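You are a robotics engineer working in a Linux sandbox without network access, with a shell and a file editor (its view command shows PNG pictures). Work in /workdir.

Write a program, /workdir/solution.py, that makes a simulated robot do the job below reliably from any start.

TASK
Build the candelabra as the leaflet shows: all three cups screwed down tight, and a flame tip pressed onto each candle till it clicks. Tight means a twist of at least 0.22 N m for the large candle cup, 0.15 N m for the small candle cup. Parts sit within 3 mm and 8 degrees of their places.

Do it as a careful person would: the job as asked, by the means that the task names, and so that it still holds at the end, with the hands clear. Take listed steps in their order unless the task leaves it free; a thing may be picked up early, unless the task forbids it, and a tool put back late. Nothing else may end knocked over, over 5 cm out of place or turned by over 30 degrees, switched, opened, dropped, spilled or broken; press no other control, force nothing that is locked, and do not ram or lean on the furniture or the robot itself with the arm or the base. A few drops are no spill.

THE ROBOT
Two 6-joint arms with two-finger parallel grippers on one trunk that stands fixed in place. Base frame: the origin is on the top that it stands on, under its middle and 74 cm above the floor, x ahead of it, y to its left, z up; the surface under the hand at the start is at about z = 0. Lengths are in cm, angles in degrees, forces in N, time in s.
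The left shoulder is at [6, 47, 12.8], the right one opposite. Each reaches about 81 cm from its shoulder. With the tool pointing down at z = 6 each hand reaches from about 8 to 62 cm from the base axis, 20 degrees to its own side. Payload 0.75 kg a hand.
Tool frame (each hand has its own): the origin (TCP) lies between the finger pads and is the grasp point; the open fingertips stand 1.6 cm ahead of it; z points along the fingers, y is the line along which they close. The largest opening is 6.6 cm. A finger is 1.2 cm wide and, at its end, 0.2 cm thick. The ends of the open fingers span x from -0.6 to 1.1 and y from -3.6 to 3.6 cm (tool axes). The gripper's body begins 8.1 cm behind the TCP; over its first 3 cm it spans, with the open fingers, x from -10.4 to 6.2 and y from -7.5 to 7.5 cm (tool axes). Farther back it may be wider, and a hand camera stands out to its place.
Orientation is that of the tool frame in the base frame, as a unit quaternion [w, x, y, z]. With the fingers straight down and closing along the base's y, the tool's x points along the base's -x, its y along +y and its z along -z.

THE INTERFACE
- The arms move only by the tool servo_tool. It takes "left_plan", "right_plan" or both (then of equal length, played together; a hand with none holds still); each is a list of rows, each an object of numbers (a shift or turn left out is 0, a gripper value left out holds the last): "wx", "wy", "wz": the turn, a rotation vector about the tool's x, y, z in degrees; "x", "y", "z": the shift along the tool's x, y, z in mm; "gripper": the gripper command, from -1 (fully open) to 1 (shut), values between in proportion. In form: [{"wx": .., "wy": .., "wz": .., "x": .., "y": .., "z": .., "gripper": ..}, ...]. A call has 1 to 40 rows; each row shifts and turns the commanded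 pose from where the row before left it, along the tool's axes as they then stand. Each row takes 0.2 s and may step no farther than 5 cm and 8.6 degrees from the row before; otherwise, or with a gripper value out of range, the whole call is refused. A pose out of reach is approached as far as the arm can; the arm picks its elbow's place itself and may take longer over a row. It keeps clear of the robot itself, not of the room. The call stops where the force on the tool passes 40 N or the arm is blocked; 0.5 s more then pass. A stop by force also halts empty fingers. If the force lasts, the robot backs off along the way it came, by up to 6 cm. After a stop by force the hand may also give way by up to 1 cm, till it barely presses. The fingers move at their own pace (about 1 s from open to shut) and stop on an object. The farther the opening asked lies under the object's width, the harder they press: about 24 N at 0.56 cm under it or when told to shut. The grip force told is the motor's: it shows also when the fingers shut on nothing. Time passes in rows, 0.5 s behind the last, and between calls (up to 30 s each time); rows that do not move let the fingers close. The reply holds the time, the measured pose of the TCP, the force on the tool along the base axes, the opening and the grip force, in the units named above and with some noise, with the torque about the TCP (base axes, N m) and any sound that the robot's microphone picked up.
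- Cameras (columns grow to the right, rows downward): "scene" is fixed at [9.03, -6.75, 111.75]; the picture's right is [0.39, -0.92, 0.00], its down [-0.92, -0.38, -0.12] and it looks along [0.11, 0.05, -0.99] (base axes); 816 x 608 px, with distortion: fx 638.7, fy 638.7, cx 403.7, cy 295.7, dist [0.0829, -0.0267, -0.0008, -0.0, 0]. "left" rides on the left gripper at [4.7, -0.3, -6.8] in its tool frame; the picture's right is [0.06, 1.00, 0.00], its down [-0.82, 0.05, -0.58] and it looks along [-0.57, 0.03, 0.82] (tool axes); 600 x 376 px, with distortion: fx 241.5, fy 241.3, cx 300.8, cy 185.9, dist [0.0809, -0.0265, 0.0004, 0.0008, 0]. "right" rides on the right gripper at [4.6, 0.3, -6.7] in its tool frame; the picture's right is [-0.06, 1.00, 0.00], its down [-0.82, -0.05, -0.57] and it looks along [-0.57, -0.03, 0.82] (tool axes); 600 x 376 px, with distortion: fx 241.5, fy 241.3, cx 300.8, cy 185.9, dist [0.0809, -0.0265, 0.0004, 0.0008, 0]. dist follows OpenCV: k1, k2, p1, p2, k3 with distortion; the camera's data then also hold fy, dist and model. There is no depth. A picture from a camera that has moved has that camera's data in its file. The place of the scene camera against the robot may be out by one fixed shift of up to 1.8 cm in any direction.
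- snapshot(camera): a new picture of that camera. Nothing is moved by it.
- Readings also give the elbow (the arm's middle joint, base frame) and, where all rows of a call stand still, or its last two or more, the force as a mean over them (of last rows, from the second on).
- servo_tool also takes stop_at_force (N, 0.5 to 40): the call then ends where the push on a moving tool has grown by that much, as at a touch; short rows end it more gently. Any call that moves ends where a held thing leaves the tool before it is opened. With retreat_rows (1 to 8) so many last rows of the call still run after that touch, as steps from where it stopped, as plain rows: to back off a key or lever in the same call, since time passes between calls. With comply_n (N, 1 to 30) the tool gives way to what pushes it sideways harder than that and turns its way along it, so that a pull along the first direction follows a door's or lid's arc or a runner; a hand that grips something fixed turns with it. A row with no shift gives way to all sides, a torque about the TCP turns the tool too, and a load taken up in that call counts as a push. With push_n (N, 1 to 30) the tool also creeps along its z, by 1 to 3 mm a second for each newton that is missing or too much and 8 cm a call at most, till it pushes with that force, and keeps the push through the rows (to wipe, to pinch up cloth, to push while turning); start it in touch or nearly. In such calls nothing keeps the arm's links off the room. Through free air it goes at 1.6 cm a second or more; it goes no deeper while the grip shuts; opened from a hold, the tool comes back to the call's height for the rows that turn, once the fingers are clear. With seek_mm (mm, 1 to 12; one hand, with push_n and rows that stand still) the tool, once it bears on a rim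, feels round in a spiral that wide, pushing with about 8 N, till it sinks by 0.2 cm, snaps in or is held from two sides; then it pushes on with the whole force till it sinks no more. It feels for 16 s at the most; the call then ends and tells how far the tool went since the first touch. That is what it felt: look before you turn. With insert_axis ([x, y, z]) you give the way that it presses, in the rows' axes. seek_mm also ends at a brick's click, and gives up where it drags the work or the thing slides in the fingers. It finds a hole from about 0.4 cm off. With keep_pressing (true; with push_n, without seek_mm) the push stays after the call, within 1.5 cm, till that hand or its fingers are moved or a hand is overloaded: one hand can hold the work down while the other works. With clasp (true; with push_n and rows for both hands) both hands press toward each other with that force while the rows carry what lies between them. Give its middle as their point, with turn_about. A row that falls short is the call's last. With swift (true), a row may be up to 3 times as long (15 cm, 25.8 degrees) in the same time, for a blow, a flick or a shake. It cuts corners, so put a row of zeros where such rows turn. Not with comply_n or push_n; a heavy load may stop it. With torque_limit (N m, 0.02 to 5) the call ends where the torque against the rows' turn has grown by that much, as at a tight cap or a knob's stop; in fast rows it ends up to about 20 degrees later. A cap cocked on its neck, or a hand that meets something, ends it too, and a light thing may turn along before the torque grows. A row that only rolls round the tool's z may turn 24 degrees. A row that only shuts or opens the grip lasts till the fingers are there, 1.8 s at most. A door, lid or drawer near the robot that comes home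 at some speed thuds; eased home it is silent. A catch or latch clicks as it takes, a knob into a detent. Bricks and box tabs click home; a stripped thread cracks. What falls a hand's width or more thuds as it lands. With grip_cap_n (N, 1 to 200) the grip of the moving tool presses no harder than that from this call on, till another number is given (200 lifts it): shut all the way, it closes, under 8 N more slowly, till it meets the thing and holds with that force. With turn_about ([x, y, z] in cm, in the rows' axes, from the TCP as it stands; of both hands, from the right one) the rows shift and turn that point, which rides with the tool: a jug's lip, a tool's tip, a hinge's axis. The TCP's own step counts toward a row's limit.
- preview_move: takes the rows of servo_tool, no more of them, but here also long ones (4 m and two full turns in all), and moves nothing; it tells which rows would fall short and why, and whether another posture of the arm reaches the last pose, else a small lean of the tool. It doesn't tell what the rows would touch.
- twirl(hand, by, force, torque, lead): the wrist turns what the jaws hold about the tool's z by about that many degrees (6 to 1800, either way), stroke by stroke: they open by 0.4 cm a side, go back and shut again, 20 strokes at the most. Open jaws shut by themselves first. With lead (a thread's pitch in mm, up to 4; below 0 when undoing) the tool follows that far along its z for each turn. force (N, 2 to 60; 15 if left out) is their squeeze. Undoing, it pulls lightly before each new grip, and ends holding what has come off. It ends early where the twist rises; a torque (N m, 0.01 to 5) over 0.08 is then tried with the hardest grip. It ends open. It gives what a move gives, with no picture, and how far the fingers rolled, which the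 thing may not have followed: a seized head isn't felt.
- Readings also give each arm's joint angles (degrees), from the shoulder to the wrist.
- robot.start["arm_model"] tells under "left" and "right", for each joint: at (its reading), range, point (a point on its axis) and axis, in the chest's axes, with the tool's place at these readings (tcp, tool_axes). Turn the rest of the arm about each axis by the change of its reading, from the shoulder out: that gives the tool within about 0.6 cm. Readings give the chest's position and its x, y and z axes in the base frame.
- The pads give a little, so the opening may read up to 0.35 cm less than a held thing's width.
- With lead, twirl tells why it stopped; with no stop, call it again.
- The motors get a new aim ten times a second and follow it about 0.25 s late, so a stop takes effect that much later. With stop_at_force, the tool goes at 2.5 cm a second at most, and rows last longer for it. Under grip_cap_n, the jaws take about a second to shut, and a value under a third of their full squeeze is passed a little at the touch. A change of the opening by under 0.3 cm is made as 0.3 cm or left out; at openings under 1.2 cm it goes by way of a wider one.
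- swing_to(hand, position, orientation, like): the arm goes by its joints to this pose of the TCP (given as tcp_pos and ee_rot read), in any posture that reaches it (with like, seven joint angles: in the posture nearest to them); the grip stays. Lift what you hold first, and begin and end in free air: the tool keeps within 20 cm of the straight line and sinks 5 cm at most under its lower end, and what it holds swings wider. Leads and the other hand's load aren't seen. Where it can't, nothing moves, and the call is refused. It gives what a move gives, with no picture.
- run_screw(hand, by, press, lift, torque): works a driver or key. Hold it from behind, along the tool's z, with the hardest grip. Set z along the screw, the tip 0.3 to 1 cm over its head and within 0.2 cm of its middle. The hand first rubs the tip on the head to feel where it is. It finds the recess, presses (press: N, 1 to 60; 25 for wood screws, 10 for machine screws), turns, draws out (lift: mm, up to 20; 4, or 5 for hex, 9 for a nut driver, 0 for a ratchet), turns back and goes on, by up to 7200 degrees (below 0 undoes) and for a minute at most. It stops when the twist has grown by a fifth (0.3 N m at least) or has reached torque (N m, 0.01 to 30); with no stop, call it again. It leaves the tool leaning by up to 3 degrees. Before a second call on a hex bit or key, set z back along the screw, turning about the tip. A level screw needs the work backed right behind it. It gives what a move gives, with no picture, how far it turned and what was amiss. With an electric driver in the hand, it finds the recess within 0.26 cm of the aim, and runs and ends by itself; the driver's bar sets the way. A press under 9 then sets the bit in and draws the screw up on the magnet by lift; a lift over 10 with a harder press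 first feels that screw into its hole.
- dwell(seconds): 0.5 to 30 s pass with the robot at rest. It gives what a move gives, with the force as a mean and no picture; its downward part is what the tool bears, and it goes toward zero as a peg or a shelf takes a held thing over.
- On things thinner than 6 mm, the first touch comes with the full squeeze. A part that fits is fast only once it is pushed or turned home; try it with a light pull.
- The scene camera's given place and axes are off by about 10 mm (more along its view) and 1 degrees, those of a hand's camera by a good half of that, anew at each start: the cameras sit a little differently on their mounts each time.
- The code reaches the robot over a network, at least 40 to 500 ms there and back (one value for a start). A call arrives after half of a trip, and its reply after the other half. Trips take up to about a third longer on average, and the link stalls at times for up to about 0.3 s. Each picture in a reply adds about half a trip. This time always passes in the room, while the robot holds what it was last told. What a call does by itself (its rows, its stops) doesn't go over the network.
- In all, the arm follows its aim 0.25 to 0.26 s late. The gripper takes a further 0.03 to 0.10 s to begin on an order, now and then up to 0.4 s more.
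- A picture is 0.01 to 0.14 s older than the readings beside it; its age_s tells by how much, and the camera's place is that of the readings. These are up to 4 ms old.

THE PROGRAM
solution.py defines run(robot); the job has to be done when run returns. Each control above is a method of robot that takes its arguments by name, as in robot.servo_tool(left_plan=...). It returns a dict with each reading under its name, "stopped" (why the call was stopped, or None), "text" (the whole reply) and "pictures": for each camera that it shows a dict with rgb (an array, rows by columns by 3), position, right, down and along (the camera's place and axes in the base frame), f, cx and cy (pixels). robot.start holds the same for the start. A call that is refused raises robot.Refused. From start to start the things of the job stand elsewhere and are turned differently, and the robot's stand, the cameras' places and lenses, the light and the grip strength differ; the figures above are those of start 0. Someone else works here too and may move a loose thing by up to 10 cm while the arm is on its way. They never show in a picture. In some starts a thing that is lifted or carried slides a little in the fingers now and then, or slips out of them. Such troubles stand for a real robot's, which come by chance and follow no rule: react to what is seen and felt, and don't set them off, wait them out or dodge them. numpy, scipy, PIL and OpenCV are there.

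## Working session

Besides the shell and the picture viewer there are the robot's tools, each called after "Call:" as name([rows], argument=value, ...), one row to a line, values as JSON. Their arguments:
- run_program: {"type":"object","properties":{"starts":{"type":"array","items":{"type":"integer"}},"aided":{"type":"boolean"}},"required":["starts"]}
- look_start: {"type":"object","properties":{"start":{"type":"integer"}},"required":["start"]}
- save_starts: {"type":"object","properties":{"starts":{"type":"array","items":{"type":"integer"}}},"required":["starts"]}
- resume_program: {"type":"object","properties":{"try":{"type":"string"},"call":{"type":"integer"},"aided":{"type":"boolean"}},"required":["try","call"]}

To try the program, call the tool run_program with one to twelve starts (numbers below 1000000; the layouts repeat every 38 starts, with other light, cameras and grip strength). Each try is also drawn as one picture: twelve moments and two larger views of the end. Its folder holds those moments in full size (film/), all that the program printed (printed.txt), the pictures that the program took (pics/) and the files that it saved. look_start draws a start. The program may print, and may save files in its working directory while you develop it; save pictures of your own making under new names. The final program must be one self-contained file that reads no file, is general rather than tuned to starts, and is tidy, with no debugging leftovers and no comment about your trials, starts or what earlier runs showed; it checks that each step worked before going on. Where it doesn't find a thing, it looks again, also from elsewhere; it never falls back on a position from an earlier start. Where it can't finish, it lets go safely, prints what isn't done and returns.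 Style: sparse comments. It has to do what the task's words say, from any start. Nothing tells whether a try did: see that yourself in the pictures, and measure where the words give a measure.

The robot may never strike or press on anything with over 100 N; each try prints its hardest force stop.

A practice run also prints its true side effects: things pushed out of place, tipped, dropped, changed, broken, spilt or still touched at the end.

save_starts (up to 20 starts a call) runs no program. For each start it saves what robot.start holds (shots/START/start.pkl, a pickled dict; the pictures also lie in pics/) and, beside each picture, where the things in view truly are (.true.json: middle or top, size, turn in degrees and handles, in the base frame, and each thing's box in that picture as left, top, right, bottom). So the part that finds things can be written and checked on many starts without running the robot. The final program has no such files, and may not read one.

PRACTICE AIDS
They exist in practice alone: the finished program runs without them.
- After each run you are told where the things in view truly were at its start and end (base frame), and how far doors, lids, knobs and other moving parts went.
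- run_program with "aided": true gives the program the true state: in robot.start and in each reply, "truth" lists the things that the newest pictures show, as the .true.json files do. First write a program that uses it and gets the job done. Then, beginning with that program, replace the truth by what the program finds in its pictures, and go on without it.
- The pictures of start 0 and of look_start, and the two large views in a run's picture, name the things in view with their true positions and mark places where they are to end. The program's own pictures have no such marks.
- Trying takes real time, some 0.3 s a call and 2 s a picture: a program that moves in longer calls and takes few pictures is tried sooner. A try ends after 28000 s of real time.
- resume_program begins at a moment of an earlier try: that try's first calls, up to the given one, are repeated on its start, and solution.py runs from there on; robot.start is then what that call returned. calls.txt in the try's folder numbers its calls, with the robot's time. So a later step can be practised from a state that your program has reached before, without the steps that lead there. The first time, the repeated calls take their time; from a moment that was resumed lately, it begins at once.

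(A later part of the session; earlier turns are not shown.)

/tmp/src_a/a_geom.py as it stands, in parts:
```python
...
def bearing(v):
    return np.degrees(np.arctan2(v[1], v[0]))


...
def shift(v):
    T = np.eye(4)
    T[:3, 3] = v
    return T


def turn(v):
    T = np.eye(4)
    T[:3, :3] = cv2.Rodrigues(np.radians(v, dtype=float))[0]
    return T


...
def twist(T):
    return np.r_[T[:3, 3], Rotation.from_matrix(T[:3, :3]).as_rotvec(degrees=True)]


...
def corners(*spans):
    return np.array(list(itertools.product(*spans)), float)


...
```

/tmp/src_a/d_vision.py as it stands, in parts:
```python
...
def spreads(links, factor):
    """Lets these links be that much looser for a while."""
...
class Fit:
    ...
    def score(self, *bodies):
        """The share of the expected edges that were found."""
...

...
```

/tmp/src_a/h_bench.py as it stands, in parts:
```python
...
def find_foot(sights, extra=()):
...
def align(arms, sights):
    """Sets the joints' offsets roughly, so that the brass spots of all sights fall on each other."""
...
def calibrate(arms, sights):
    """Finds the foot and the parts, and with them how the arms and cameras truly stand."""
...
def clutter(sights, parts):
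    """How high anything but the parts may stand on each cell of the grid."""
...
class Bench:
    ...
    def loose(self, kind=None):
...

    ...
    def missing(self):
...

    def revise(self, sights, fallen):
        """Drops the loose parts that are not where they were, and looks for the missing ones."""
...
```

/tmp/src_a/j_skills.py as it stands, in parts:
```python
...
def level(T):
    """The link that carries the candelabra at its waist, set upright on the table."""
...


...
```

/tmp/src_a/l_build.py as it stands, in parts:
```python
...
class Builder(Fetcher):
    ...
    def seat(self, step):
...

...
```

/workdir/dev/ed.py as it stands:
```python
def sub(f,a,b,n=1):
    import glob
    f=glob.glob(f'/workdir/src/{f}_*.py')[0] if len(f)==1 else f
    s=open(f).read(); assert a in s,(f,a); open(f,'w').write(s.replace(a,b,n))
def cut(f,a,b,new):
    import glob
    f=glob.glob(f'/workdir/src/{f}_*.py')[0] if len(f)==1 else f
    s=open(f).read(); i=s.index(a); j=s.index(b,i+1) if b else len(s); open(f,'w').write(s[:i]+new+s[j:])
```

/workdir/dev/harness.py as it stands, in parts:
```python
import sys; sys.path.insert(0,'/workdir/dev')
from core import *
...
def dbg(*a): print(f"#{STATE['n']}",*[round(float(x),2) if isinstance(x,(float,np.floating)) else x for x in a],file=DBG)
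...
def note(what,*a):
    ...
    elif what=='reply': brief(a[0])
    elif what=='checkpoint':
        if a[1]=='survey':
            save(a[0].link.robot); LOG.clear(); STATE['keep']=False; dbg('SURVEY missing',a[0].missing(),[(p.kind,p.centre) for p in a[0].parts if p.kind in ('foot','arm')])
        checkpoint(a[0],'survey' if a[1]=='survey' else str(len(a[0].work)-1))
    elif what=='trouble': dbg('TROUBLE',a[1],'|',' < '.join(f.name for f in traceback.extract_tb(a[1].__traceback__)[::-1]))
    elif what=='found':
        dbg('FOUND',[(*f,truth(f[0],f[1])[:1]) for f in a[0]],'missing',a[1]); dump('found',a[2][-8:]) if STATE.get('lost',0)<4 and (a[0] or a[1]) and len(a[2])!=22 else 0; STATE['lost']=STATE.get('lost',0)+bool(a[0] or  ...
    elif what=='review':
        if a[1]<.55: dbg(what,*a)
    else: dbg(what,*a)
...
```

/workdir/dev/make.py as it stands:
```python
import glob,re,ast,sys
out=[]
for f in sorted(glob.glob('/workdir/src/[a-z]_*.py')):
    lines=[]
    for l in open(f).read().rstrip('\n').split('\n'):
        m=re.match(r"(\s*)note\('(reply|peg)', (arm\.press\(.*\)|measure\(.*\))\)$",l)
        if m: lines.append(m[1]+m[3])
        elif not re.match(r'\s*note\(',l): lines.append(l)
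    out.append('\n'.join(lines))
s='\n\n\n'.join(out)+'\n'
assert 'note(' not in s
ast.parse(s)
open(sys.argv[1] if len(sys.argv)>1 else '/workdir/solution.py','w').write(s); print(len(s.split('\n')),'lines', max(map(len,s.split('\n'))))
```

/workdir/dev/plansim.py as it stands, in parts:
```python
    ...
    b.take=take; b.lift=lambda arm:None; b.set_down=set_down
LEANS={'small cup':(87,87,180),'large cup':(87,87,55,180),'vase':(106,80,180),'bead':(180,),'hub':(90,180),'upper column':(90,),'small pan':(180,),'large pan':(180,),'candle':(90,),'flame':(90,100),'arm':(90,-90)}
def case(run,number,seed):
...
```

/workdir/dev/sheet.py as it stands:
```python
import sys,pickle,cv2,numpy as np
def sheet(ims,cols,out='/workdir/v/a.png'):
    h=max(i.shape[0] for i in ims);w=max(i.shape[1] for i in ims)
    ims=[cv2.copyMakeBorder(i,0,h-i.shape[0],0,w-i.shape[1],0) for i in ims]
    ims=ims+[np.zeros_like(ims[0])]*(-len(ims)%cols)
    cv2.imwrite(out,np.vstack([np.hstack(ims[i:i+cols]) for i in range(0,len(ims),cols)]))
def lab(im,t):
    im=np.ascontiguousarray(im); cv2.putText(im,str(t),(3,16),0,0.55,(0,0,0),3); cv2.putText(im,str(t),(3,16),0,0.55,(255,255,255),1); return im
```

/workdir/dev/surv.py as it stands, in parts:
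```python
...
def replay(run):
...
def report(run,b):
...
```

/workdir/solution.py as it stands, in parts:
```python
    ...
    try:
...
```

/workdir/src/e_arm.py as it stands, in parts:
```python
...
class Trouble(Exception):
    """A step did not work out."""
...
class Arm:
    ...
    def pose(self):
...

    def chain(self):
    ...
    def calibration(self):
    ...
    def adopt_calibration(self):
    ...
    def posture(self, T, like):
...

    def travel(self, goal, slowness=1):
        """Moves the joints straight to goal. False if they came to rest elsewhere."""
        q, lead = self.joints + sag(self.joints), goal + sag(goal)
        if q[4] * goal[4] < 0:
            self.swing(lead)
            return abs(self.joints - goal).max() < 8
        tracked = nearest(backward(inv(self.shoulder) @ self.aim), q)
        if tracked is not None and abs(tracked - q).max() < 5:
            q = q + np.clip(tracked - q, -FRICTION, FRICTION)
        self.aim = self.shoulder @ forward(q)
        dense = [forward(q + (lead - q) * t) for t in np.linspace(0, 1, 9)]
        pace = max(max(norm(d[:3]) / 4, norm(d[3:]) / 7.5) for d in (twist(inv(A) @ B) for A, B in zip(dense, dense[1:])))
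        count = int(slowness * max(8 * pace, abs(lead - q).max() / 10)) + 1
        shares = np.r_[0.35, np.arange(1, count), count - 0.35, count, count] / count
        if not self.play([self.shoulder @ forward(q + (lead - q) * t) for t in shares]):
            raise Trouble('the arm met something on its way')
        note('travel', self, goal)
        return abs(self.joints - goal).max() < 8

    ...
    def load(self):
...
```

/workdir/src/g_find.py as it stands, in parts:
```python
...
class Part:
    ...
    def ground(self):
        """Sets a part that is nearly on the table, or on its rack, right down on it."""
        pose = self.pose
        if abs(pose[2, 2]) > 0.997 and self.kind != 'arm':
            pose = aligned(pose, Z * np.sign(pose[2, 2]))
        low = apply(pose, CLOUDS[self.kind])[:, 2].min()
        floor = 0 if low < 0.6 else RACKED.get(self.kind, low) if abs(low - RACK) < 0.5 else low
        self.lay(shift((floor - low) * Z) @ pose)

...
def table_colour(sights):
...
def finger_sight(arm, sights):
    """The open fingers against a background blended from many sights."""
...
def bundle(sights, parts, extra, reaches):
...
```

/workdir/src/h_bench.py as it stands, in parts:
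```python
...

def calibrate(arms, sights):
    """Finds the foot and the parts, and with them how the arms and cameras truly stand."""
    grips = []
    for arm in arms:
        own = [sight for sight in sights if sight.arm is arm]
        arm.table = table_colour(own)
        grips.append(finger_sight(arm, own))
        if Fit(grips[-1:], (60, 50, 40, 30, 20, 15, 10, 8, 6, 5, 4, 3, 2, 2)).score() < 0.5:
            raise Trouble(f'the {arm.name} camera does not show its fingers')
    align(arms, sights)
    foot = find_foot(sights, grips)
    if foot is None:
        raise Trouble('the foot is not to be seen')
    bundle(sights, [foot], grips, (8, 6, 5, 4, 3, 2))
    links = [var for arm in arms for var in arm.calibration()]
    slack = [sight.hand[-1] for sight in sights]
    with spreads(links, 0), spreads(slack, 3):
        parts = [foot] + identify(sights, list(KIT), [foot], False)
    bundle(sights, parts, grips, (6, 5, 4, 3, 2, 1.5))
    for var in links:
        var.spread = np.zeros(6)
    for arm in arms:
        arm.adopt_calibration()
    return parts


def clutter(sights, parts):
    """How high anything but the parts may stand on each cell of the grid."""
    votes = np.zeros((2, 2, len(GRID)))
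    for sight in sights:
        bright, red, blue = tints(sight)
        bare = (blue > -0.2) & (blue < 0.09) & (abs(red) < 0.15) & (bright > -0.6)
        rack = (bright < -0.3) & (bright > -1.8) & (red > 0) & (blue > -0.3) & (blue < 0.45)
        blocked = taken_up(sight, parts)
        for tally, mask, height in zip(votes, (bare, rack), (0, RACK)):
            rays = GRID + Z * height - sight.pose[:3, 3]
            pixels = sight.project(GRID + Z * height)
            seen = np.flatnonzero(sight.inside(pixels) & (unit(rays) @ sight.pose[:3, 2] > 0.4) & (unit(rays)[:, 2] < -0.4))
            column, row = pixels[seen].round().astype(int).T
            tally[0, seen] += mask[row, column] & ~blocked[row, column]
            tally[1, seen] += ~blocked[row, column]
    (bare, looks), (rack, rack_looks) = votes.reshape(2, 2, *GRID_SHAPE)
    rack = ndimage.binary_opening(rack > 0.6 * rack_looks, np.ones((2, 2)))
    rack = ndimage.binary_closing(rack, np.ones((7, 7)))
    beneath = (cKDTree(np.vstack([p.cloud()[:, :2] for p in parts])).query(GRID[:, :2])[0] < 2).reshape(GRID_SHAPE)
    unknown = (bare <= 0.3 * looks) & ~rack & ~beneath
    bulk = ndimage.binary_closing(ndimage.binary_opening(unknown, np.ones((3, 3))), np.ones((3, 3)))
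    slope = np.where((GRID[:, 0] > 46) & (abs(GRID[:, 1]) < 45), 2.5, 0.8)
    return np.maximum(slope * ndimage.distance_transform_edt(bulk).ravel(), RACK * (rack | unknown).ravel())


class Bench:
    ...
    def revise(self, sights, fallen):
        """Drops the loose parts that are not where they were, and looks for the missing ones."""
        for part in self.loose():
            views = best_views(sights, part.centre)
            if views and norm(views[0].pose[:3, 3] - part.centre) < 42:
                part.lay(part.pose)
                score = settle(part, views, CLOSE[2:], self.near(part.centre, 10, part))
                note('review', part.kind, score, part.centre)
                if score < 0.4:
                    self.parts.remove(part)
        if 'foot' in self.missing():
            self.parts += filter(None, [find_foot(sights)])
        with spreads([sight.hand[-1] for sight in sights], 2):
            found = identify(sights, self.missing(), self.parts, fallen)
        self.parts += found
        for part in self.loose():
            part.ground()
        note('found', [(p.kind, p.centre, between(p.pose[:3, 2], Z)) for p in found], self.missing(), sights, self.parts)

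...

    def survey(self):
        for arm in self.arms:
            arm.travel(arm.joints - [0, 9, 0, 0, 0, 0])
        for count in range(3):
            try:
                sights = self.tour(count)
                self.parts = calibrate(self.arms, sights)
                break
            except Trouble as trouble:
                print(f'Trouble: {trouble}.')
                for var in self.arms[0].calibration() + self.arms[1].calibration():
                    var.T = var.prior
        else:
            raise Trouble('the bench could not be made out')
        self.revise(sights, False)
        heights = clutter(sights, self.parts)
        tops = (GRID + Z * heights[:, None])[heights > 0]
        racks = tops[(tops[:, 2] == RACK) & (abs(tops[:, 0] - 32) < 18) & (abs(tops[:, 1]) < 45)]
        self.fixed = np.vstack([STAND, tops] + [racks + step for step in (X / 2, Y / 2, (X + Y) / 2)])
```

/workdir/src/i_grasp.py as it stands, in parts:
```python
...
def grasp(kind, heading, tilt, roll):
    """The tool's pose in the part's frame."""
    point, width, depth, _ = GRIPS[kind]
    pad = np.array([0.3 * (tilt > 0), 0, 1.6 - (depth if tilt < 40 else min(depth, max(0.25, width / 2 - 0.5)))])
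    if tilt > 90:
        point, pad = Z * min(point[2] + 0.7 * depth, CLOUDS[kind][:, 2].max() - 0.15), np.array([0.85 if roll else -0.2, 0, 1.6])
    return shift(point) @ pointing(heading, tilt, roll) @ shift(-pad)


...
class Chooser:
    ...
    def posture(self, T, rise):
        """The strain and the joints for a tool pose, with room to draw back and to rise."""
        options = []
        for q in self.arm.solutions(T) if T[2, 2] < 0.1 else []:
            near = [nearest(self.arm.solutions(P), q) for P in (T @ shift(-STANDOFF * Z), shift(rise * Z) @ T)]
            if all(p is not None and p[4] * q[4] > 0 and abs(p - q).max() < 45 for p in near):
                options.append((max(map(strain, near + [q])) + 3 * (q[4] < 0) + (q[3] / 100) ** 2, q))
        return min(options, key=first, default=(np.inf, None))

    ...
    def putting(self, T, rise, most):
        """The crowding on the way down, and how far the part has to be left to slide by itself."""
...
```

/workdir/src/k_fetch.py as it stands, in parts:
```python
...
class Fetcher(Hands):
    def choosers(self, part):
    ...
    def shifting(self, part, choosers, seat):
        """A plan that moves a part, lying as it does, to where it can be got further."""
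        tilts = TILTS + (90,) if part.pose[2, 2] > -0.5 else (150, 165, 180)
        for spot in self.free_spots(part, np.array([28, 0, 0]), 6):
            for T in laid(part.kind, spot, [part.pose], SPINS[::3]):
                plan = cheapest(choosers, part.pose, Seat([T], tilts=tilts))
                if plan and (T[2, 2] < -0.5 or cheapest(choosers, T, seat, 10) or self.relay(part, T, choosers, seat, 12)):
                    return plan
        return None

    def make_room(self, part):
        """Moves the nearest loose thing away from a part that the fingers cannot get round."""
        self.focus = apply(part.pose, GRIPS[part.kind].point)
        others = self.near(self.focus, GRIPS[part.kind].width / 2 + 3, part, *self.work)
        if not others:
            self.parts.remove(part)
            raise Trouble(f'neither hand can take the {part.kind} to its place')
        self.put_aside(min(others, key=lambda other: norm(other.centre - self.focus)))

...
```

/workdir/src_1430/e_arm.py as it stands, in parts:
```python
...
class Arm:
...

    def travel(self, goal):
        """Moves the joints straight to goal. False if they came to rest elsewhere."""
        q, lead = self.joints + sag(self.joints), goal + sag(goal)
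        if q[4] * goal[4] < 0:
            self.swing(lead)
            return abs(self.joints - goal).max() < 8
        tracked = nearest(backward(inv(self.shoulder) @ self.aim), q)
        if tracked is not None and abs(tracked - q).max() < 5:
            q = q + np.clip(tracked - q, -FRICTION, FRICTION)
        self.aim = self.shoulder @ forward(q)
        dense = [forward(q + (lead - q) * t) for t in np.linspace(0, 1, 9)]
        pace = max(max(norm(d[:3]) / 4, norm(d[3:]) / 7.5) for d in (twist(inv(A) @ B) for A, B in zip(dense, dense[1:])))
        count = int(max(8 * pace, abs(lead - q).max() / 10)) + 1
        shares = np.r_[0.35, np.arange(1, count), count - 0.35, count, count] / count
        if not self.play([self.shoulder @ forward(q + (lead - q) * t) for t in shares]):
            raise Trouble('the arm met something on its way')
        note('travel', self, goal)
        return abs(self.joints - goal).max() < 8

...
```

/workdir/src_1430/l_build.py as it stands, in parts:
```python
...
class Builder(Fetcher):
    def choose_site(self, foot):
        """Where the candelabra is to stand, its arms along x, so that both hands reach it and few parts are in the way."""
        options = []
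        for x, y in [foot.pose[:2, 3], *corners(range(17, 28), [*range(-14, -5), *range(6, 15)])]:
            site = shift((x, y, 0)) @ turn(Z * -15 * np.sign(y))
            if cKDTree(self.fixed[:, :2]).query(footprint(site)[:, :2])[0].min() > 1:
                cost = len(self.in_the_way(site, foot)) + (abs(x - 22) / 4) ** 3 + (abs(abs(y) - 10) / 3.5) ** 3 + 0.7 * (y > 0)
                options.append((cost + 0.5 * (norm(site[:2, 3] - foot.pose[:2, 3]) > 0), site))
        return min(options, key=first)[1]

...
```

View /workdir/v/a.jpg

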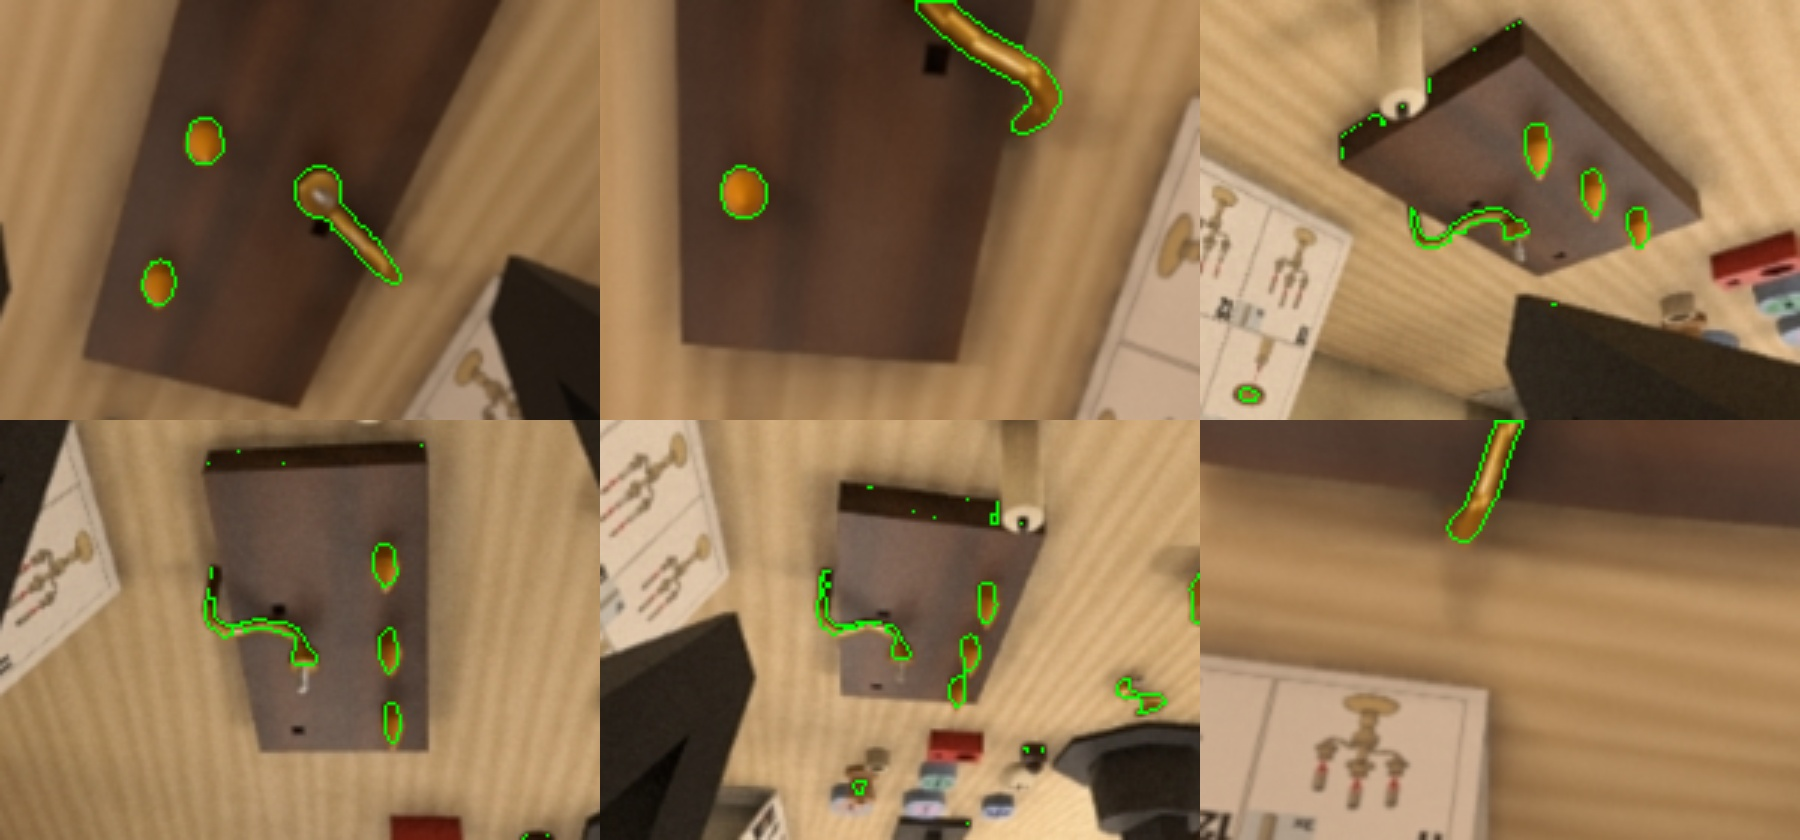

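```bash
cd /workdir; python3 - <<'E'
import sys; sys.path.insert(0,'dev')
from ed import *
cut('h','def calibrate(arms, sights):','def clutter(','')
sub('h','''    def survey(self):''','''    def calibrate(self, sights):
        """Finds the foot and the parts, and with them how the arms and cameras truly stand."""
        grips, links = [], self.arms[0].calibration() + self.arms[1].calibration()
        for var in links:
            var.T = var.prior
        for arm in self.arms:
            own = [sight for sight in sights if sight.arm is arm]
            arm.table = table_colour(own)
            grips.append(finger_sight(arm, own))
            if Fit(grips[-1:], (60, 50, 40, 30, 20, 15, 10, 8, 6, 5, 4, 3, 2, 2)).score() < 0.5:
                raise Trouble(f'the {arm.name} camera does not show its fingers')
        align(self.arms, sights)
        self.parts = list(filter(None, [find_foot(sights, grips)]))
        if not self.parts:
            raise Trouble('the foot is not to be seen')
        for reaches in ((8, 6, 5, 4, 3, 2), (8, 6, 5, 4, 3, 2), (6, 5, 4, 3, 2, 1.5)):
            note('bundle', bundle(sights, self.parts, grips, reaches))
            with spreads(links, 0):
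                self.revise(sights, False)
        if len(self.missing()) > 3:
            raise Trouble('too many parts are not to be seen')
        for var in links:
            var.spread = np.zeros(6)
        for arm in self.arms:
            arm.adopt_calibration()

    def survey(self):''')
cut('h','''                self.parts = calibrate(self.arms, sights)''','''        heights = clutter(''','''                self.calibrate(sights)
                break
            except Trouble as trouble:
                print(f'Trouble: {trouble}.')
        else:
            raise Trouble('the bench could not be made out')
''')
sub('h','''                part.lay(part.pose)
                score''','''                part.lay(part.pose, False)
                score''')
sub('h','with spreads([sight.hand[-1] for sight in sights], 2):','with spreads([sight.hand[-1] for sight in sights], 2.5):')
sub('g','self.lay(shift((floor - low) * Z) @ pose)','self.lay(shift((floor - low) * Z) @ pose, False)')
sub('dev/make.py',"(reply|peg)', (arm\\.press\\(.*\\)|measure\\(.*\\))","(reply|peg|bundle)', (arm\\.press\\(.*\\)|measure\\(.*\\)|bundle\\(.*\\))")
sub('dev/harness.py',"    elif what=='review':","    elif what=='bundle': dbg(what,[round(sum(h for s,b,h,n in a[0].hits if s.arm.name==nm)/sum(n for s,b,h,n in a[0].hits if s.arm.name==nm),2) for nm in('left','right')])\n    elif what=='review':")
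E
sed -i 's/norm(p.centre-c)>(1.5 if k==.arm. else .9)/norm(p.centre-c-off)>(1.3 if k=="arm" else .7)/; s/T=layout(int(run.split(.start.)\[1\])); bad=\[\]/T=layout(int(run.split("start")[1])); bad=[]; off=np.median([min((p.centre-c for p in b.parts),key=norm) for k,c in T],0)/' dev/surv.py
cat > /tmp/t2.py <<'E'
import sys; sys.path.insert(0,'/workdir/dev')
from surv import *
import core
R=[]
def note(w,*a):
    if w=='bundle': R.append([round(float(sum(h for s,b,h,n in a[0].hits if s.arm.name==nm)/sum(n for s,b,h,n in a[0].hits if s.arm.name==nm)),2) for nm in('left','right')])
    if w=='found': R.append(len(a[1]))
core.note=note
for run in sys.argv[1:]:
    R.clear(); t=time.process_time(); b=replay(run); print(R,round(time.process_time()-t),[twist(inv(a.base.prior)@a.base.T).round(1) for a in b.arms],end=' '); report(run,b)
E
pkill -f t2.py; python3 /tmp/t2.py 042_start70 044_start88 & python3 /tmp/t2.py 044_start85 044_start91; wait
```

```text
[[0.81, 0.77], 0, [0.83, 0.7], 0, [0.84, 0.71], 0] 56 [array([0. , 0.4, 0. , 0. , 0.2, 0. ]), array([ 0.1, -0.4,  0.1,  0.5, -0. , -0.1])] 044_start85 16 missing [] []
[[0.69, 0.87], 4, [0.64, 0.77], 0, [0.76, 0.79], 0] 83 [array([ 0.6, -0.1,  0.1,  0.2,  0.2, -0. ]), array([ 0.2, -0. ,  0.1, -0. , -0.4,  0.1])] 042_start70 16 missing [] []
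[[0.78, 0.79], 0, [0.81, 0.71], 0, [0.81, 0.73], 0] 49 [array([-0. ,  0.3,  0. , -0.1,  0.2, -0. ]), array([ 0.1, -0.2,  0. ,  0.2,  0.2, -0. ])] 044_start91 16 missing [] []
[[0.82, 0.88], 1, [0.84, 0.8], 0, [0.84, 0.82], 0] 72 [array([ 0.3,  0.4,  0. , -0.4,  0. ,  0.1]), array([ 0.1, -0.4,  0.1, -0.1,  0.1,  0. ])] 044_start88 16 missing [] []
```

```bash
cd /workdir; python3 - <<'E'
import sys; sys.path.insert(0,'dev')
from ed import *
sub('i','    if tilt > 90:','    if tilt > 125:')
sub('k',"tilts = TILTS + (90,) if part.pose[2, 2] > -0.5 else (150, 165, 180)","tilts = TILTS + (90, 100, 115, 125, 140) if part.pose[2, 2] > -0.5 else (150, 165, 180)")
sub('k',"GRIPS[part.kind].width / 2 + 3, part,","GRIPS[part.kind].width / 2 + 7, part,")
E
cat > /tmp/t6.py <<'E'
import sys; sys.path.insert(0,'/workdir/dev')
from plansim import *
for run in sys.argv[1:]:
  for n in (7,8):
    b=load(f'042_start{run}/ck_{n-1}.pkl'); seat=b.seat(STEPS[n-1]); part=b.loose('arm')[0]; out=[]
    for c in b.choosers(part):
        for h in (90,270):
            o=[]
            for t in (45,55,65,80):
                v=[s+c.putting(seat.poses[0]@grasp('arm',h,t,r),seat.rise,0)[0] for r in (0,180) for s,q in [c.posture(seat.poses[0]@grasp('arm',h,t,r),seat.rise)] if q is not None]
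                o.append(f'{min(v+[99]):2.0f}')
            out.append(f'{c.arm.name[0]}{h}: '+' '.join(o))
    print(run,n,b.site[:2,3].round(),round(bearing(seat.poses[0][:,0])),' | '.join(out))
E
python3 /tmp/t6.py 42 43 56 58 61 65 70 72 74
```

```text
42 7 [ 20. -11.] 18 l90: 99 99 99 99 | l270:  1  4 11  4 | r90:  1  1  1  1 | r270: 99 99 99 99
42 8 [ 20. -11.] -161 l90: 99 99 99 99 | l270: 99 99 99 99 | r90: 99 99 99 99 | r270:  1  1  1  2
43 7 [20. -8.] 18 l90: 99 99 99 99 | l270:  1  6 10  3 | r90:  1  1  1  1 | r270: 99 99 99 99
43 8 [20. -8.] -163 l90: 99 99 99 99 | l270: 99 99 99 99 | r90: 99 99 99 99 | r270:  1  1  1  2
56 7 [ 24. -10.] -171 l90:  1  6 13  4 | l270: 99 99 99 99 | r90: 99 99 99 99 | r270:  1  1  1  2
56 8 [ 24. -10.] 10 l90: 99 99 99 99 | l270:  1  1  2  2 | r90:  1  1  1  1 | r270: 99 99 99 99
58 7 [ 21. -10.] 21 l90: 99 99 99 99 | l270:  1  4 12  4 | r90:  1  1  1  1 | r270: 99 99 99 99
58 8 [ 21. -10.] -158 l90: 99 99 99 99 | l270: 99 99 99 99 | r90: 99 99 99 99 | r270:  1  1  1  1
61 7 [ 20. -12.] 11 l90: 99 99 99 99 | l270:  1  3  5  3 | r90:  1  1  1  1 | r270: 99 99 99 99
61 8 [ 20. -12.] -170 l90:  1 99 99 99 | l270: 99 99 99 99 | r90: 99 99 99 99 | r270:  1  1  2  3
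65 7 [23. 10.] -19 l90: 99 99 99 99 | l270:  1  1  1  1 | r90:  1  3  7  3 | r270: 99 99 99 99
65 8 [23. 10.] 161 l90:  1  1  1  2 | l270: 99 99 99 99 | r90: 99 99 99 99 | r270:  1  2  4  4
70 7 [19. -8.] 23 l90: 99 99 99 99 | l270:  1  7 11  3 | r90:  1  1  1  1 | r270: 99 99 99 99
70 8 [19. -9.] -158 l90: 99 99 99 99 | l270: 99 99 99 99 | r90: 99 99 99 99 | r270:  1  1  1  2
72 7 [ 22. -10.] 35 l90: 99 99 99 99 | l270:  1  3  4  3 | r90:  1  1  1  1 | r270: 99 99 99 99
72 8 [ 22. -10.] -145 l90: 99 99 99 99 | l270: 99 99 99 99 | r90: 99 99 99 99 | r270:  1  1  1  1
74 7 [22. 10.] -12 l90: 99 99 99 99 | l270:  1  1  1  1 | r90:  1  2  4  3 | r270: 99 99 99 99
74 8 [22. 10.] 169 l90:  1  1  1  2 | l270: 99 99 99 99 | r90: 99 99 99 99 | r270:  1  5 11  4
```

```bash
cd /workdir; cat > /tmp/t7.py <<'E'
import sys; sys.path.insert(0,'/workdir/dev')
from plansim import *
b=load('042_start58/ck_6.pkl'); b.parts=list(b.work); hub=b.work[3]; hub.chain[-1].T=shift(9.8*Z); f=b.work[0].chain[0]
for a in b.arms: a.base.T=a.shoulder; a.correction*=0
part=Part('arm',shift((0,99,0))); b.parts.append(part)
for y in (-7,-10,-13):
  for x in (20,22,24,26):
    out=[]
    for ang in (-10,0,8,15,25):
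        f.T=level(shift((x,y,0))@turn(Z*ang)); C=b.choosers(part); o=[]
        for n in (7,8):
            seat=b.seat(STEPS[n-1]); P=seat.poses[0]
            for h in (90,270):
                v=[s+c.putting(P@grasp('arm',h,t,r),seat.rise,0)[0] for c in C for t in (55,65,80) for r in (0,180) for s,q in [c.posture(P@grasp('arm',h,t,r),seat.rise)] if q is not None]
                o.append(f'{min(v+[99]):2.0f}')
        v=[min([c.posture(P@spin@shift((STUD,0,5.59))@grasp('small cup',0,0,0),4)[0] for c in C for spin in [np.eye(4)]]+[99]) for n in (7,8) for P in [b.seat(STEPS[n-1]).poses[0]]]
        out.append(f'{ang}: '+' '.join(o)+f' ({v[0]:.1f},{v[1]:.1f})')
    print(x,y,' | '.join(out))
E
python3 /tmp/t7.py
```

```text
20 -7 -10:  1  1  2  3 (0.0,0.0) | 0:  1  1  4  3 (0.0,0.0) | 8:  1  2 99  1 (0.1,0.0) | 15:  1  3 99  1 (0.3,0.0) | 25:  1  3 99  1 (0.6,0.0)
22 -7 -10:  1  1  1  3 (0.0,0.0) | 0:  1  1  3  3 (0.1,0.0) | 8:  1  1  4  1 (0.3,0.0) | 15:  1  3  4  1 (0.6,0.0) | 25:  1  3 99  1 (1.2,0.0)
24 -7 -10:  1  1  1  3 (0.1,0.0) | 0:  1  1  3  2 (0.4,0.0) | 8:  1  1  3  1 (0.7,0.0) | 15:  1  3  4  1 (1.2,0.0) | 25:  1  3  2  1 (2.2,0.0)
26 -7 -10:  1  1  1  3 (0.3,0.0) | 0:  1  1  3  2 (0.9,0.0) | 8:  1  1  3  1 (1.6,0.0) | 15:  1  2  3  1 (2.5,0.0) | 25:  1  3  2  1 (99.0,0.0)
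20 -10 -10:  1  1  2  4 (0.0,0.0) | 0:  1  1  4  4 (0.0,0.0) | 8:  1  2 99  1 (0.0,0.0) | 15:  1  3 99  1 (0.0,0.0) | 25:  1  3 99  1 (0.0,0.0)
22 -10 -10:  1  1  1  4 (0.0,0.0) | 0:  1  1  3  3 (0.0,0.0) | 8:  1  1  4  1 (0.0,0.0) | 15:  1  3  4  1 (0.0,0.0) | 25:  1  3 99  1 (0.1,0.0)
24 -10 -10:  1  1  1  4 (0.0,0.0) | 0:  1  1  3  2 (0.0,0.0) | 8:  1  1  4  1 (0.1,0.0) | 15:  1  2  4  1 (0.2,0.0) | 25:  1  3  1  1 (0.4,0.0)
26 -10 -10:  1  1  1  3 (0.0,0.0) | 0:  1  1  3  1 (0.1,0.0) | 8:  1  1  3  1 (0.3,0.0) | 15:  1  2  4  1 (0.4,0.0) | 25:  1  4  2  1 (0.8,0.0)
20 -13 -10:  1  1  1  9 (0.0,0.0) | 0:  1  1  4  3 (0.0,0.0) | 8:  1  1  5  1 (0.0,0.0) | 15:  1  3 99  1 (0.0,0.0) | 25:  1  4 99  1 (0.0,0.0)
22 -13 -10:  1  1  1  8 (0.0,0.0) | 0:  1  1  3  2 (0.0,0.0) | 8:  1  1  4  1 (0.0,0.0) | 15:  1  3  3  1 (0.0,0.0) | 25:  1  4 99  1 (0.0,0.0)
24 -13 -10:  1  1  1  5 (0.0,0.0) | 0:  1  1  3  1 (0.0,0.0) | 8:  1  1  4  1 (0.0,0.0) | 15:  1  2  3  1 (0.0,0.0) | 25:  1  4  1  1 (0.0,0.0)
26 -13 -10:  1  1  1  4 (0.0,0.0) | 0:  1  1  2  1 (0.0,0.0) | 8:  1  1  4  1 (0.0,0.0) | 15:  1  2  3  1 (0.0,0.0) | 25:  1  4  1  1 (0.1,0.0)
```

```bash
cd /workdir; grep -n "15 \* np.sign\|np.sign(y)" src_*/l_*.py src_*/*.py | cut -c1-200 | sort -u | head; for r in 42 43 48 56 58 61 65 70 72 74; do echo "== $r: $(grep -m1 ' site ' runs/042_start$r/debug.txt | cut -c1-100)"; grep TROUBLE runs/042_start$r/debug.txt | cut -d'|' -f1 | sed 's/^#[0-9]* TROUBLE//' | uniq -c | head -5; done
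```

```text
src_0810/l_build.py:24:            site = shift((x, y, 0)) @ turn(Z * -15 * np.sign(y))
src_1130/l_build.py:25:            site = shift((x, y, 0)) @ turn(Z * -15 * np.sign(y))
src_1430/l_build.py:25:            site = shift((x, y, 0)) @ turn(Z * -15 * np.sign(y))
== 42: #50 site [ 20. -11.   0.] [16.48 -2.72  0.  ] []
      1  the fingers do not get round the arm 
      6  the fingers do not get round the small cup 
== 43: #50 site [22. -8.  0.] [43.03 -9.46  0.  ] ['small cup']
      1  the arm met something on its way 
      1  the arm sits 0.3 cm too high 
      1  the candle sits 0.5 cm too high 
== 48: #50 site [21. -9.  0.] [34.43 -5.17  0.  ] ['candle']
      6  the fingers do not get round the bead 
== 56: #50 site [ 24. -10.   0.] [28.1  -1.76  0.  ] []
      1  the arm sits 0.2 cm too high 
      6  neither hand can take the arm to its place 
== 58: #50 site [ 21. -10.   0.] [ 16.02 -12.96   0.  ] []
== 61: #50 site [ 20.17 -11.74   0.  ] [ 20.17 -11.74   0.  ] ['vase']
      1  the hub is not where it was 
      1  the arm met something on its way 
      1  the arm is not where it was 
      6  neither hand can take the arm to its place 
== 65: #50 site [22. 10.  0.] [32.91  3.16  0.  ] []
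== 70: #50 site [19. -8.  0.] [ 13.52 -16.82   0.  ] ['vase']
      6  neither hand can take the flame to its place 
== 72: #50 site [ 22. -10.   0.] [35.96 -9.13  0.  ] []
      1  the vase is not where it was 
      1  the hand met something 
      1  the large pan is not where it was 
      6  the right arm finds no free way 
== 74: #50 site [22. 10.  0.] [16.82  4.28  0.  ] []
      1  the arm met something on its way 
      6  the fingers do not get round the small cup 
```

```bash
cd /workdir; grep -v "^#[0-9]* review" runs/044_start79/debug.txt | sed -n 1,22p | cut -c1-230; sed -n 800,806p runs/044_start79/calls.txt | cut -c1-250; echo; grep -v review runs/044_start76/debug.txt | sed -n 4,30p | cut -c1-200
```

```text
#49 FOUND [] missing []
#49 SURVEY missing [] [('foot', array([28.66, -9.36,  9.85])), ('arm', array([44.93, 15.28,  0.69])), ('arm', array([17.07, 27.02,  0.79]))]
#50 CHECKPOINT survey cpu 50.44 t 112.8 11:55 MB 259
#50 site [ 22. -10.   0.] [28.66 -9.36  0.  ] ['hub']
#741 PLAN hub [13.23 -9.7   1.38] left aside cost 1.52 tilt 25.0 fall 0.0 [14. 10.  0.] [ -76.   38.   76.  -25.   51. -121.] [-74.  31.  88.  -7.  85. -13.]
#743 resight hub 1.07 [13.39 -9.49  1.38] tilt 0.02 [([12.9, -9.8, 1.4], -123.0, 0)]
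#746 resight hub 1.06 [13.43 -9.48  1.38] tilt 0.03 [([12.9, -9.8, 1.4], -123.0, 0)]
#753 reached -0.01 (array([ 0.01,  0.14, -0.04]), array([ 0.31,  0.21, -0.03]))
#760 hold hub [0.89 0.88 0.84] open 5.31 [-0.18  0.   -0.04 -0.33 -0.22 -0.19]
#763 hold hub [0.87 0.85 0.82] open 5.31 [-0.   -0.    0.    0.09  0.01  0.03]
#777 resight hub 1.07 [13.93 10.06  1.38] tilt 0.03 [([13.6, 9.8, 1.4], 119.0, 0)]
#777 PLAN foot [28.66 -9.36  9.85] left True cost 0.46 tilt 35.0 fall 0.0 [ 22. -10.   0.] [-70.  28.  66.   6.  52. -13.] [-74.  25.  72.  -2.  49.   1.]
#780 resight foot 0.84 [28.57 -9.15  9.85] tilt 0.06 [([28.1, -9.5, 9.9], -89.0, 0)]
#784 resight foot 0.85 [28.63 -9.23  9.85] tilt 0.02 [([28.1, -9.5, 9.9], -89.0, 0)]
#791 reached 0.0 (array([-0.03,  0.09, -0.07]), array([-0.15,  0.05,  0.4 ]))
#798 hold foot [0.73 0.73 0.69] open 0.76 [ 0.05  0.01 -0.15  0.25 -2.2  -0.18]
#800 hold foot [0.78 0.76 0.72] open 0.76 [ 0.05 -0.01 -0.02 -0.77 -0.99  0.49]
#803 STOP servo_tool stopped in row 2 (left hand): the force on the tool passed its limit at 40 N (the readings are from after the stop); the commanded pose is now the measured one
#803 TROUBLE the hand met something | creep < lower < set_down < prepare < attempt
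#803 PLAN foot [28.63 -9.24  9.85] left aside cost 0.21 tilt 31.82 fall 0.0 [ 22. -10.   0.] [-74.  30.  62.  -2.  59.   0.] [-74.  27.  67.  -3.  55.   1.]
#805 hold foot [0.68 0.79 0.73] open 0.76 [-0.04  0.01  0.01  0.22 -2.4  -0.1 ]
#818 resight foot 0.87 [ 22.11 -10.44   9.85] tilt 0.0 [([21.6, -10.7, 9.9], -101.0, 0)]
800 237.5 s snapshot
801 239.3 s servo_tool
802 240.3 s servo_tool
803 241.7 s servo_tool
804 243.1 s servo_tool
805 243.2 s snapshot
806 245.0 s servo_tool

#50 site [20. 10.  0.] [37.35 -3.93  0.  ] []
#50 PLAN foot [37.35 -3.93  9.85] left True cost 0.45 tilt 35.0 fall 0.0 [20. 10.  0.] [-59.  26.  70.  -0.  49.   3.] [-68. -12. 120.  -6.  37.  13.]
#52 resight foot 0.89 [37.32 -3.89  9.85] tilt 0.08 [([37.0, -4.0, 9.9], -66.0, 0)]
#56 resight foot 0.89 [37.29 -3.84  9.85] tilt 0.03 [([37.0, -4.0, 9.9], -66.0, 0)]
#63 reached -0.08 (array([0.05, 0.16, 0.02]), array([-0.07,  0.07,  0.24]))
#70 hold foot [0.85 0.83 0.79] open 0.74 [ 0.13  0.01 -0.2   0.12 -1.93 -0.09]
#71 STOP servo_tool stopped in row 4 (left hand): the force on the tool passed its limit at 40 N (the readings are from after the stop); the commanded pose is now the measured one
#71 TROUBLE the arm met something on its way | travel < <genexpr> < <genexpr> < go < set_down < prepare < attempt
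#71 PLAN foot [37.29 -3.84  9.85] left aside cost 0.22 tilt 33.07 fall 0.0 [38. -4.  0.] [-57.  28.  62.   1.  61.   5.] [-58.  29.  65.  -0.  53.   4.]
#73 hold foot [0.87 0.85 0.81] open 0.74 [ 0.11 -0.    0.07 -0.06 -1.12  0.04]
#86 resight foot 0.88 [38.25 -3.83  9.85] tilt 0.08 [([38.0, -4.0, 9.9], -69.0, 0)]
#93 FOUND [('small cup', array([23.67, -8.52,  1.7 ]), np.float64(0.0), [([23.2, -8.4, 1.7], 72.0, 0)])] missing []
#93 site [20. 10.  0.] [38.34 -3.92  0.  ] []
#93 PLAN foot [38.34 -3.92  9.85] left True cost 0.45 tilt 35.0 fall 0.0 [20. 10.  0.] [-58.  27.  68.  -1.  50.   4.] [-68. -12. 120.  -6.  37.  13.]
#97 resight foot 0.88 [38.26 -3.86  9.85] tilt 0.04 [([38.0, -4.0, 9.9], -69.0, 0)]
#101 resight foot 0.86 [38.25 -3.78  9.85] tilt 0.05 [([38.0, -4.0, 9.9], -69.0, 0)]
#108 reached -0.03 (array([-0.02,  0.06, -0.01]), array([ 0.02, -0.05, -0.08]))
#115 hold foot [0.87 0.84 0.81] open 0.74 [ 0.03  0.01 -0.04  0.13  0.08 -0.09]
#116 STOP servo_tool stopped in row 4 (left hand): the force on the tool passed its limit at 40 N (the readings are from after the stop); the commanded pose is now the measured one
#116 TROUBLE the arm met something on its way | travel < <genexpr> < <genexpr> < go < set_down < prepare < attempt
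#116 PLAN foot [38.26 -3.78  9.85] left aside cost 0.2 tilt 35.08 fall 0.0 [38. -4.  0.] [-57.  29.  60.   0.  62.   7.] [-58.  27.  69.  -0.  49.   4.]
#118 hold foot [0.87 0.85 0.8 ] open 0.74 [ 0.1  -0.    0.08  0.01 -0.94 -0.01]
#123 STOP servo_tool stopped in row 1 (left hand): the force on the tool passed its limit at 40 N (the readings are from after the stop); the commanded pose is now the measured one
#123 TROUBLE the hand met something | creep < lower < set_down < put_aside < let_go < attempt
#123 PLAN foot [38.26 -3.78  9.85] left aside cost 0.21 tilt 34.14 fall 0.0 [38. -4.  0.] [-58.  29.  65.  -1.  53.   4.] [-58.  28.  67.  -0.  51.   4.]
#125 hold foot [0.85 0.85 0.8 ] open 0.74 [ 0.05 -0.    0.01 -0.1  -3.08  0.06]
#138 resight foot 0.87 [38.27 -4.07  9.85] tilt 0.13 [([37.9, -4.0, 9.9], -69.0, 0)]
```

```bash
cd /workdir; python3 - <<'E'
import sys; sys.path.insert(0,'dev')
from ed import *
sub('l',"corners(range(17, 28), [*range(-14, -5), *range(6, 15)])","corners(range(18, 29), [*range(-14, -5), *range(6, 15)])")
sub('l',"turn(Z * -15 * np.sign(y))","turn(Z * -4 * np.sign(y))")
sub('l',"""(abs(x - 22) / 4) ** 3 + (abs(abs(y) - 10) / 3.5) ** 3 + 0.7 * (y > 0)
                options.append((cost + 0.5 * (norm(site[:2, 3] - foot.pose[:2, 3]) > 0), site))""","""(abs(x - 23) / 3) ** 3 + (abs(abs(y) - 10) / 3.5) ** 3 + 0.5 * (y > 0)
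                way = norm(site[:2, 3] - foot.pose[:2, 3])
                options.append((cost + 0.5 * (way > 0) + way / 30, site))""")
sub('i',"""                options.append((max(map(strain, near + [q])) + 3 * (q[4] < 0) + (q[3] / 100) ** 2, q))""","""                leverage = (self.kind == 'foot') * (max(0, 95 - q[2]) / 15) ** 2
                options.append((max(map(strain, near + [q])) + 3 * (q[4] < 0) + (q[3] / 100) ** 2 + leverage, q))""")
sub('e',"    def travel(self, goal, slowness=1):","    def travel(self, goal):")
sub('e',"""        count = int(slowness * max(""","""        slowness = 3 if self.held and self.held.kind == 'foot' else 1
        count = int(slowness * max(""")
E
grep -v review runs/044_start79/debug.txt | sed -n '/DROP hub/,+32p' | cut -c1-210; ls runs/044_start79 | grep -i "hub" | tr '\n' ' '; cat dev/show.py
```

```text
#826 === DROP hub
#1032 resight hub 0.97 [13.86  9.96  1.38] tilt 0.08 [([13.6, 9.8, 1.4], 119.0, 0)]
#1035 resight hub 0.92 [13.84  9.98  1.38] tilt 0.11 [([13.6, 9.8, 1.4], 119.0, 0)]
#1042 reached -0.01 (array([ 0.03,  0.07, -0.03]), array([-0.04, -0.02, -0.14]))
#1049 hold hub [0.57 0.57 0.52] open 5.31 [ 0.09  0.   -0.14 -0.17 -0.05  0.06]
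#1051 SOUND heard thud
#1052 dropped 60 [16. 14.  0.]
#1053 CHECKPOINT d0 cpu 63.95 t 333.5 11:59 MB 259
#1060 gauge f78 foot [-0.15 -0.21  0.03  0.18 -0.13 -0.  ]
#1060 FOUND [('hub', array([22.14, 11.21,  2.73]), np.float64(87.29947364210699), [([22.0, 11.2, 2.7], 153.0, 90)])] missing []
#1060 RECOVER hub [22.14 11.21  2.73] 87.3 [([22.0, 11.2, 2.7], 153.0, 90)]
#1060 PLAN hub [22.14 11.21  2.73] left True cost 2.04 tilt 35.0 fall 0.0 [ 22.06 -10.36  23.  ] [ -82.   42.   79.   31.  102. -159.] [ -70.   26.   56.  -14.   66. -159.]
#1062 resight hub 0.16 [22.41 11.74  2.73] tilt 88.36 [([22.0, 11.2, 2.7], 153.0, 90)]
#1062 TROUBLE the hub is not where it was | resight < take < fetch < recover < attempt
#1068 gauge f76 foot [-0.31 -0.27 -0.03  0.23 -0.23  0.  ]
#1068 FOUND [('hub', array([22.23, 11.45,  2.75]), np.float64(93.03560957557967), [([22.0, 11.2, 2.7], 153.0, 90)])] missing []
#1068 RECOVER hub [22.23 11.45  2.75] 93.04 [([22.0, 11.2, 2.7], 153.0, 90)]
#1277 TROUBLE neither hand can take the hub to its place | make_room < fetch < recover < attempt
#1283 gauge f80 foot [-0.37 -0.45  0.03  0.23 -0.14  0.  ]
#1283 FOUND [('hub', array([22.25, 11.51,  2.75]), np.float64(93.15066689147746), [([22.0, 11.2, 2.7], 153.0, 90)])] missing []
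#1283 RECOVER hub [22.25 11.51  2.75] 93.15 [([22.0, 11.2, 2.7], 153.0, 90)]
#1492 PLAN flame [28.06 14.57  3.7 ] left aside cost 1.65 tilt 15.0 fall 0.0 [14. 18.  0.] [-56.  26.  91.  -0.  78.   3.] [ -71.   -3.  140.  -11.   30. -154.]
#1494 resight flame 0.85 [28.03 14.58  3.7 ] tilt 0.02 []
#1498 resight flame 0.84 [28.04 14.57  3.7 ] tilt 0.02 []
#1505 reached -0.15 (array([ 0.01, -0.1 ,  0.13]), array([-0.37, -0.09,  0.29]))
#1512 hold flame [0.74 0.74 0.68] open 1.36 [ 0.02  0.01 -0.15  0.03  0.04  0.  ]
#1515 hold flame [0.77 0.75 0.67] open 1.36 [-0.03  0.01  0.07  0.37 -0.79  0.09]
#1529 resight flame 0.71 [14.06 17.91  1.5 ] tilt 0.03 []
#1841 TROUBLE neither hand can take the hub to its place | make_room < fetch < recover < attempt
#1848 gauge f81 foot [-0.32 -0.33  0.06  0.12 -0.04  0.  ]
#1848 FOUND [('hub', array([22.2 , 11.52,  2.75]), np.float64(92.93455915975774), [([21.9, 11.2, 2.7], 153.0, 90)])] missing []
#1848 RECOVER hub [22.2  11.52  2.75] 92.93 [([21.9, 11.2, 2.7], 153.0, 90)]
#2156 TROUBLE neither hand can take the hub to its place | make_room < fetch < recover < attempt
n0743_see_hub.jpg n0746_see_hub.jpg n0760_hold_hub.jpg n0763_hold_hub.jpg n0777_see_hub.jpg n1032_see_hub.jpg n1035_see_hub.jpg n1049_hold_hub.jpg n1062_see_hub.jpg n2166_see_hub.jpg n2178_see_hub.jpg n2188_see_hub.jpg n2198_see_hub.jpg n2664_see_hub.jpg import sys,glob; sys.path.insert(0,'/workdir/dev')
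from sheet import *
fs=[f for p in sys.argv[2:] for f in sorted(glob.glob(f'/workdir/runs/{sys.argv[1]}/n*{p}*.jpg'))]
ims=[]
for f in fs:
    im=cv2.imread(f); k=420/im.shape[0]; ims.append(lab(cv2.resize(im,None,fx=k,fy=k,interpolation=cv2.INTER_AREA),f.split('/')[-1]))
rows=[[]]
for im in ims:
    if sum(i.shape[1] for i in rows[-1])+im.shape[1]>1900 and rows[-1]: rows.append([])
    rows[-1].append(im)
sheet([np.hstack(r) for r in rows],1)
```

```bash
cd /workdir; python3 dev/show.py 044_start79 1060_found 1062_see 2166_see 2178_see; ls v | head; cat dev/sheet.py | head -20
```

```text
a.jpg
a.png
b.png
c.png
import sys,pickle,cv2,numpy as np
def sheet(ims,cols,out='/workdir/v/a.png'):
    h=max(i.shape[0] for i in ims);w=max(i.shape[1] for i in ims)
    ims=[cv2.copyMakeBorder(i,0,h-i.shape[0],0,w-i.shape[1],0) for i in ims]
    ims=ims+[np.zeros_like(ims[0])]*(-len(ims)%cols)
    cv2.imwrite(out,np.vstack([np.hstack(ims[i:i+cols]) for i in range(0,len(ims),cols)]))
def lab(im,t):
    im=np.ascontiguousarray(im); cv2.putText(im,str(t),(3,16),0,0.55,(0,0,0),3); cv2.putText(im,str(t),(3,16),0,0.55,(255,255,255),1); return im
```

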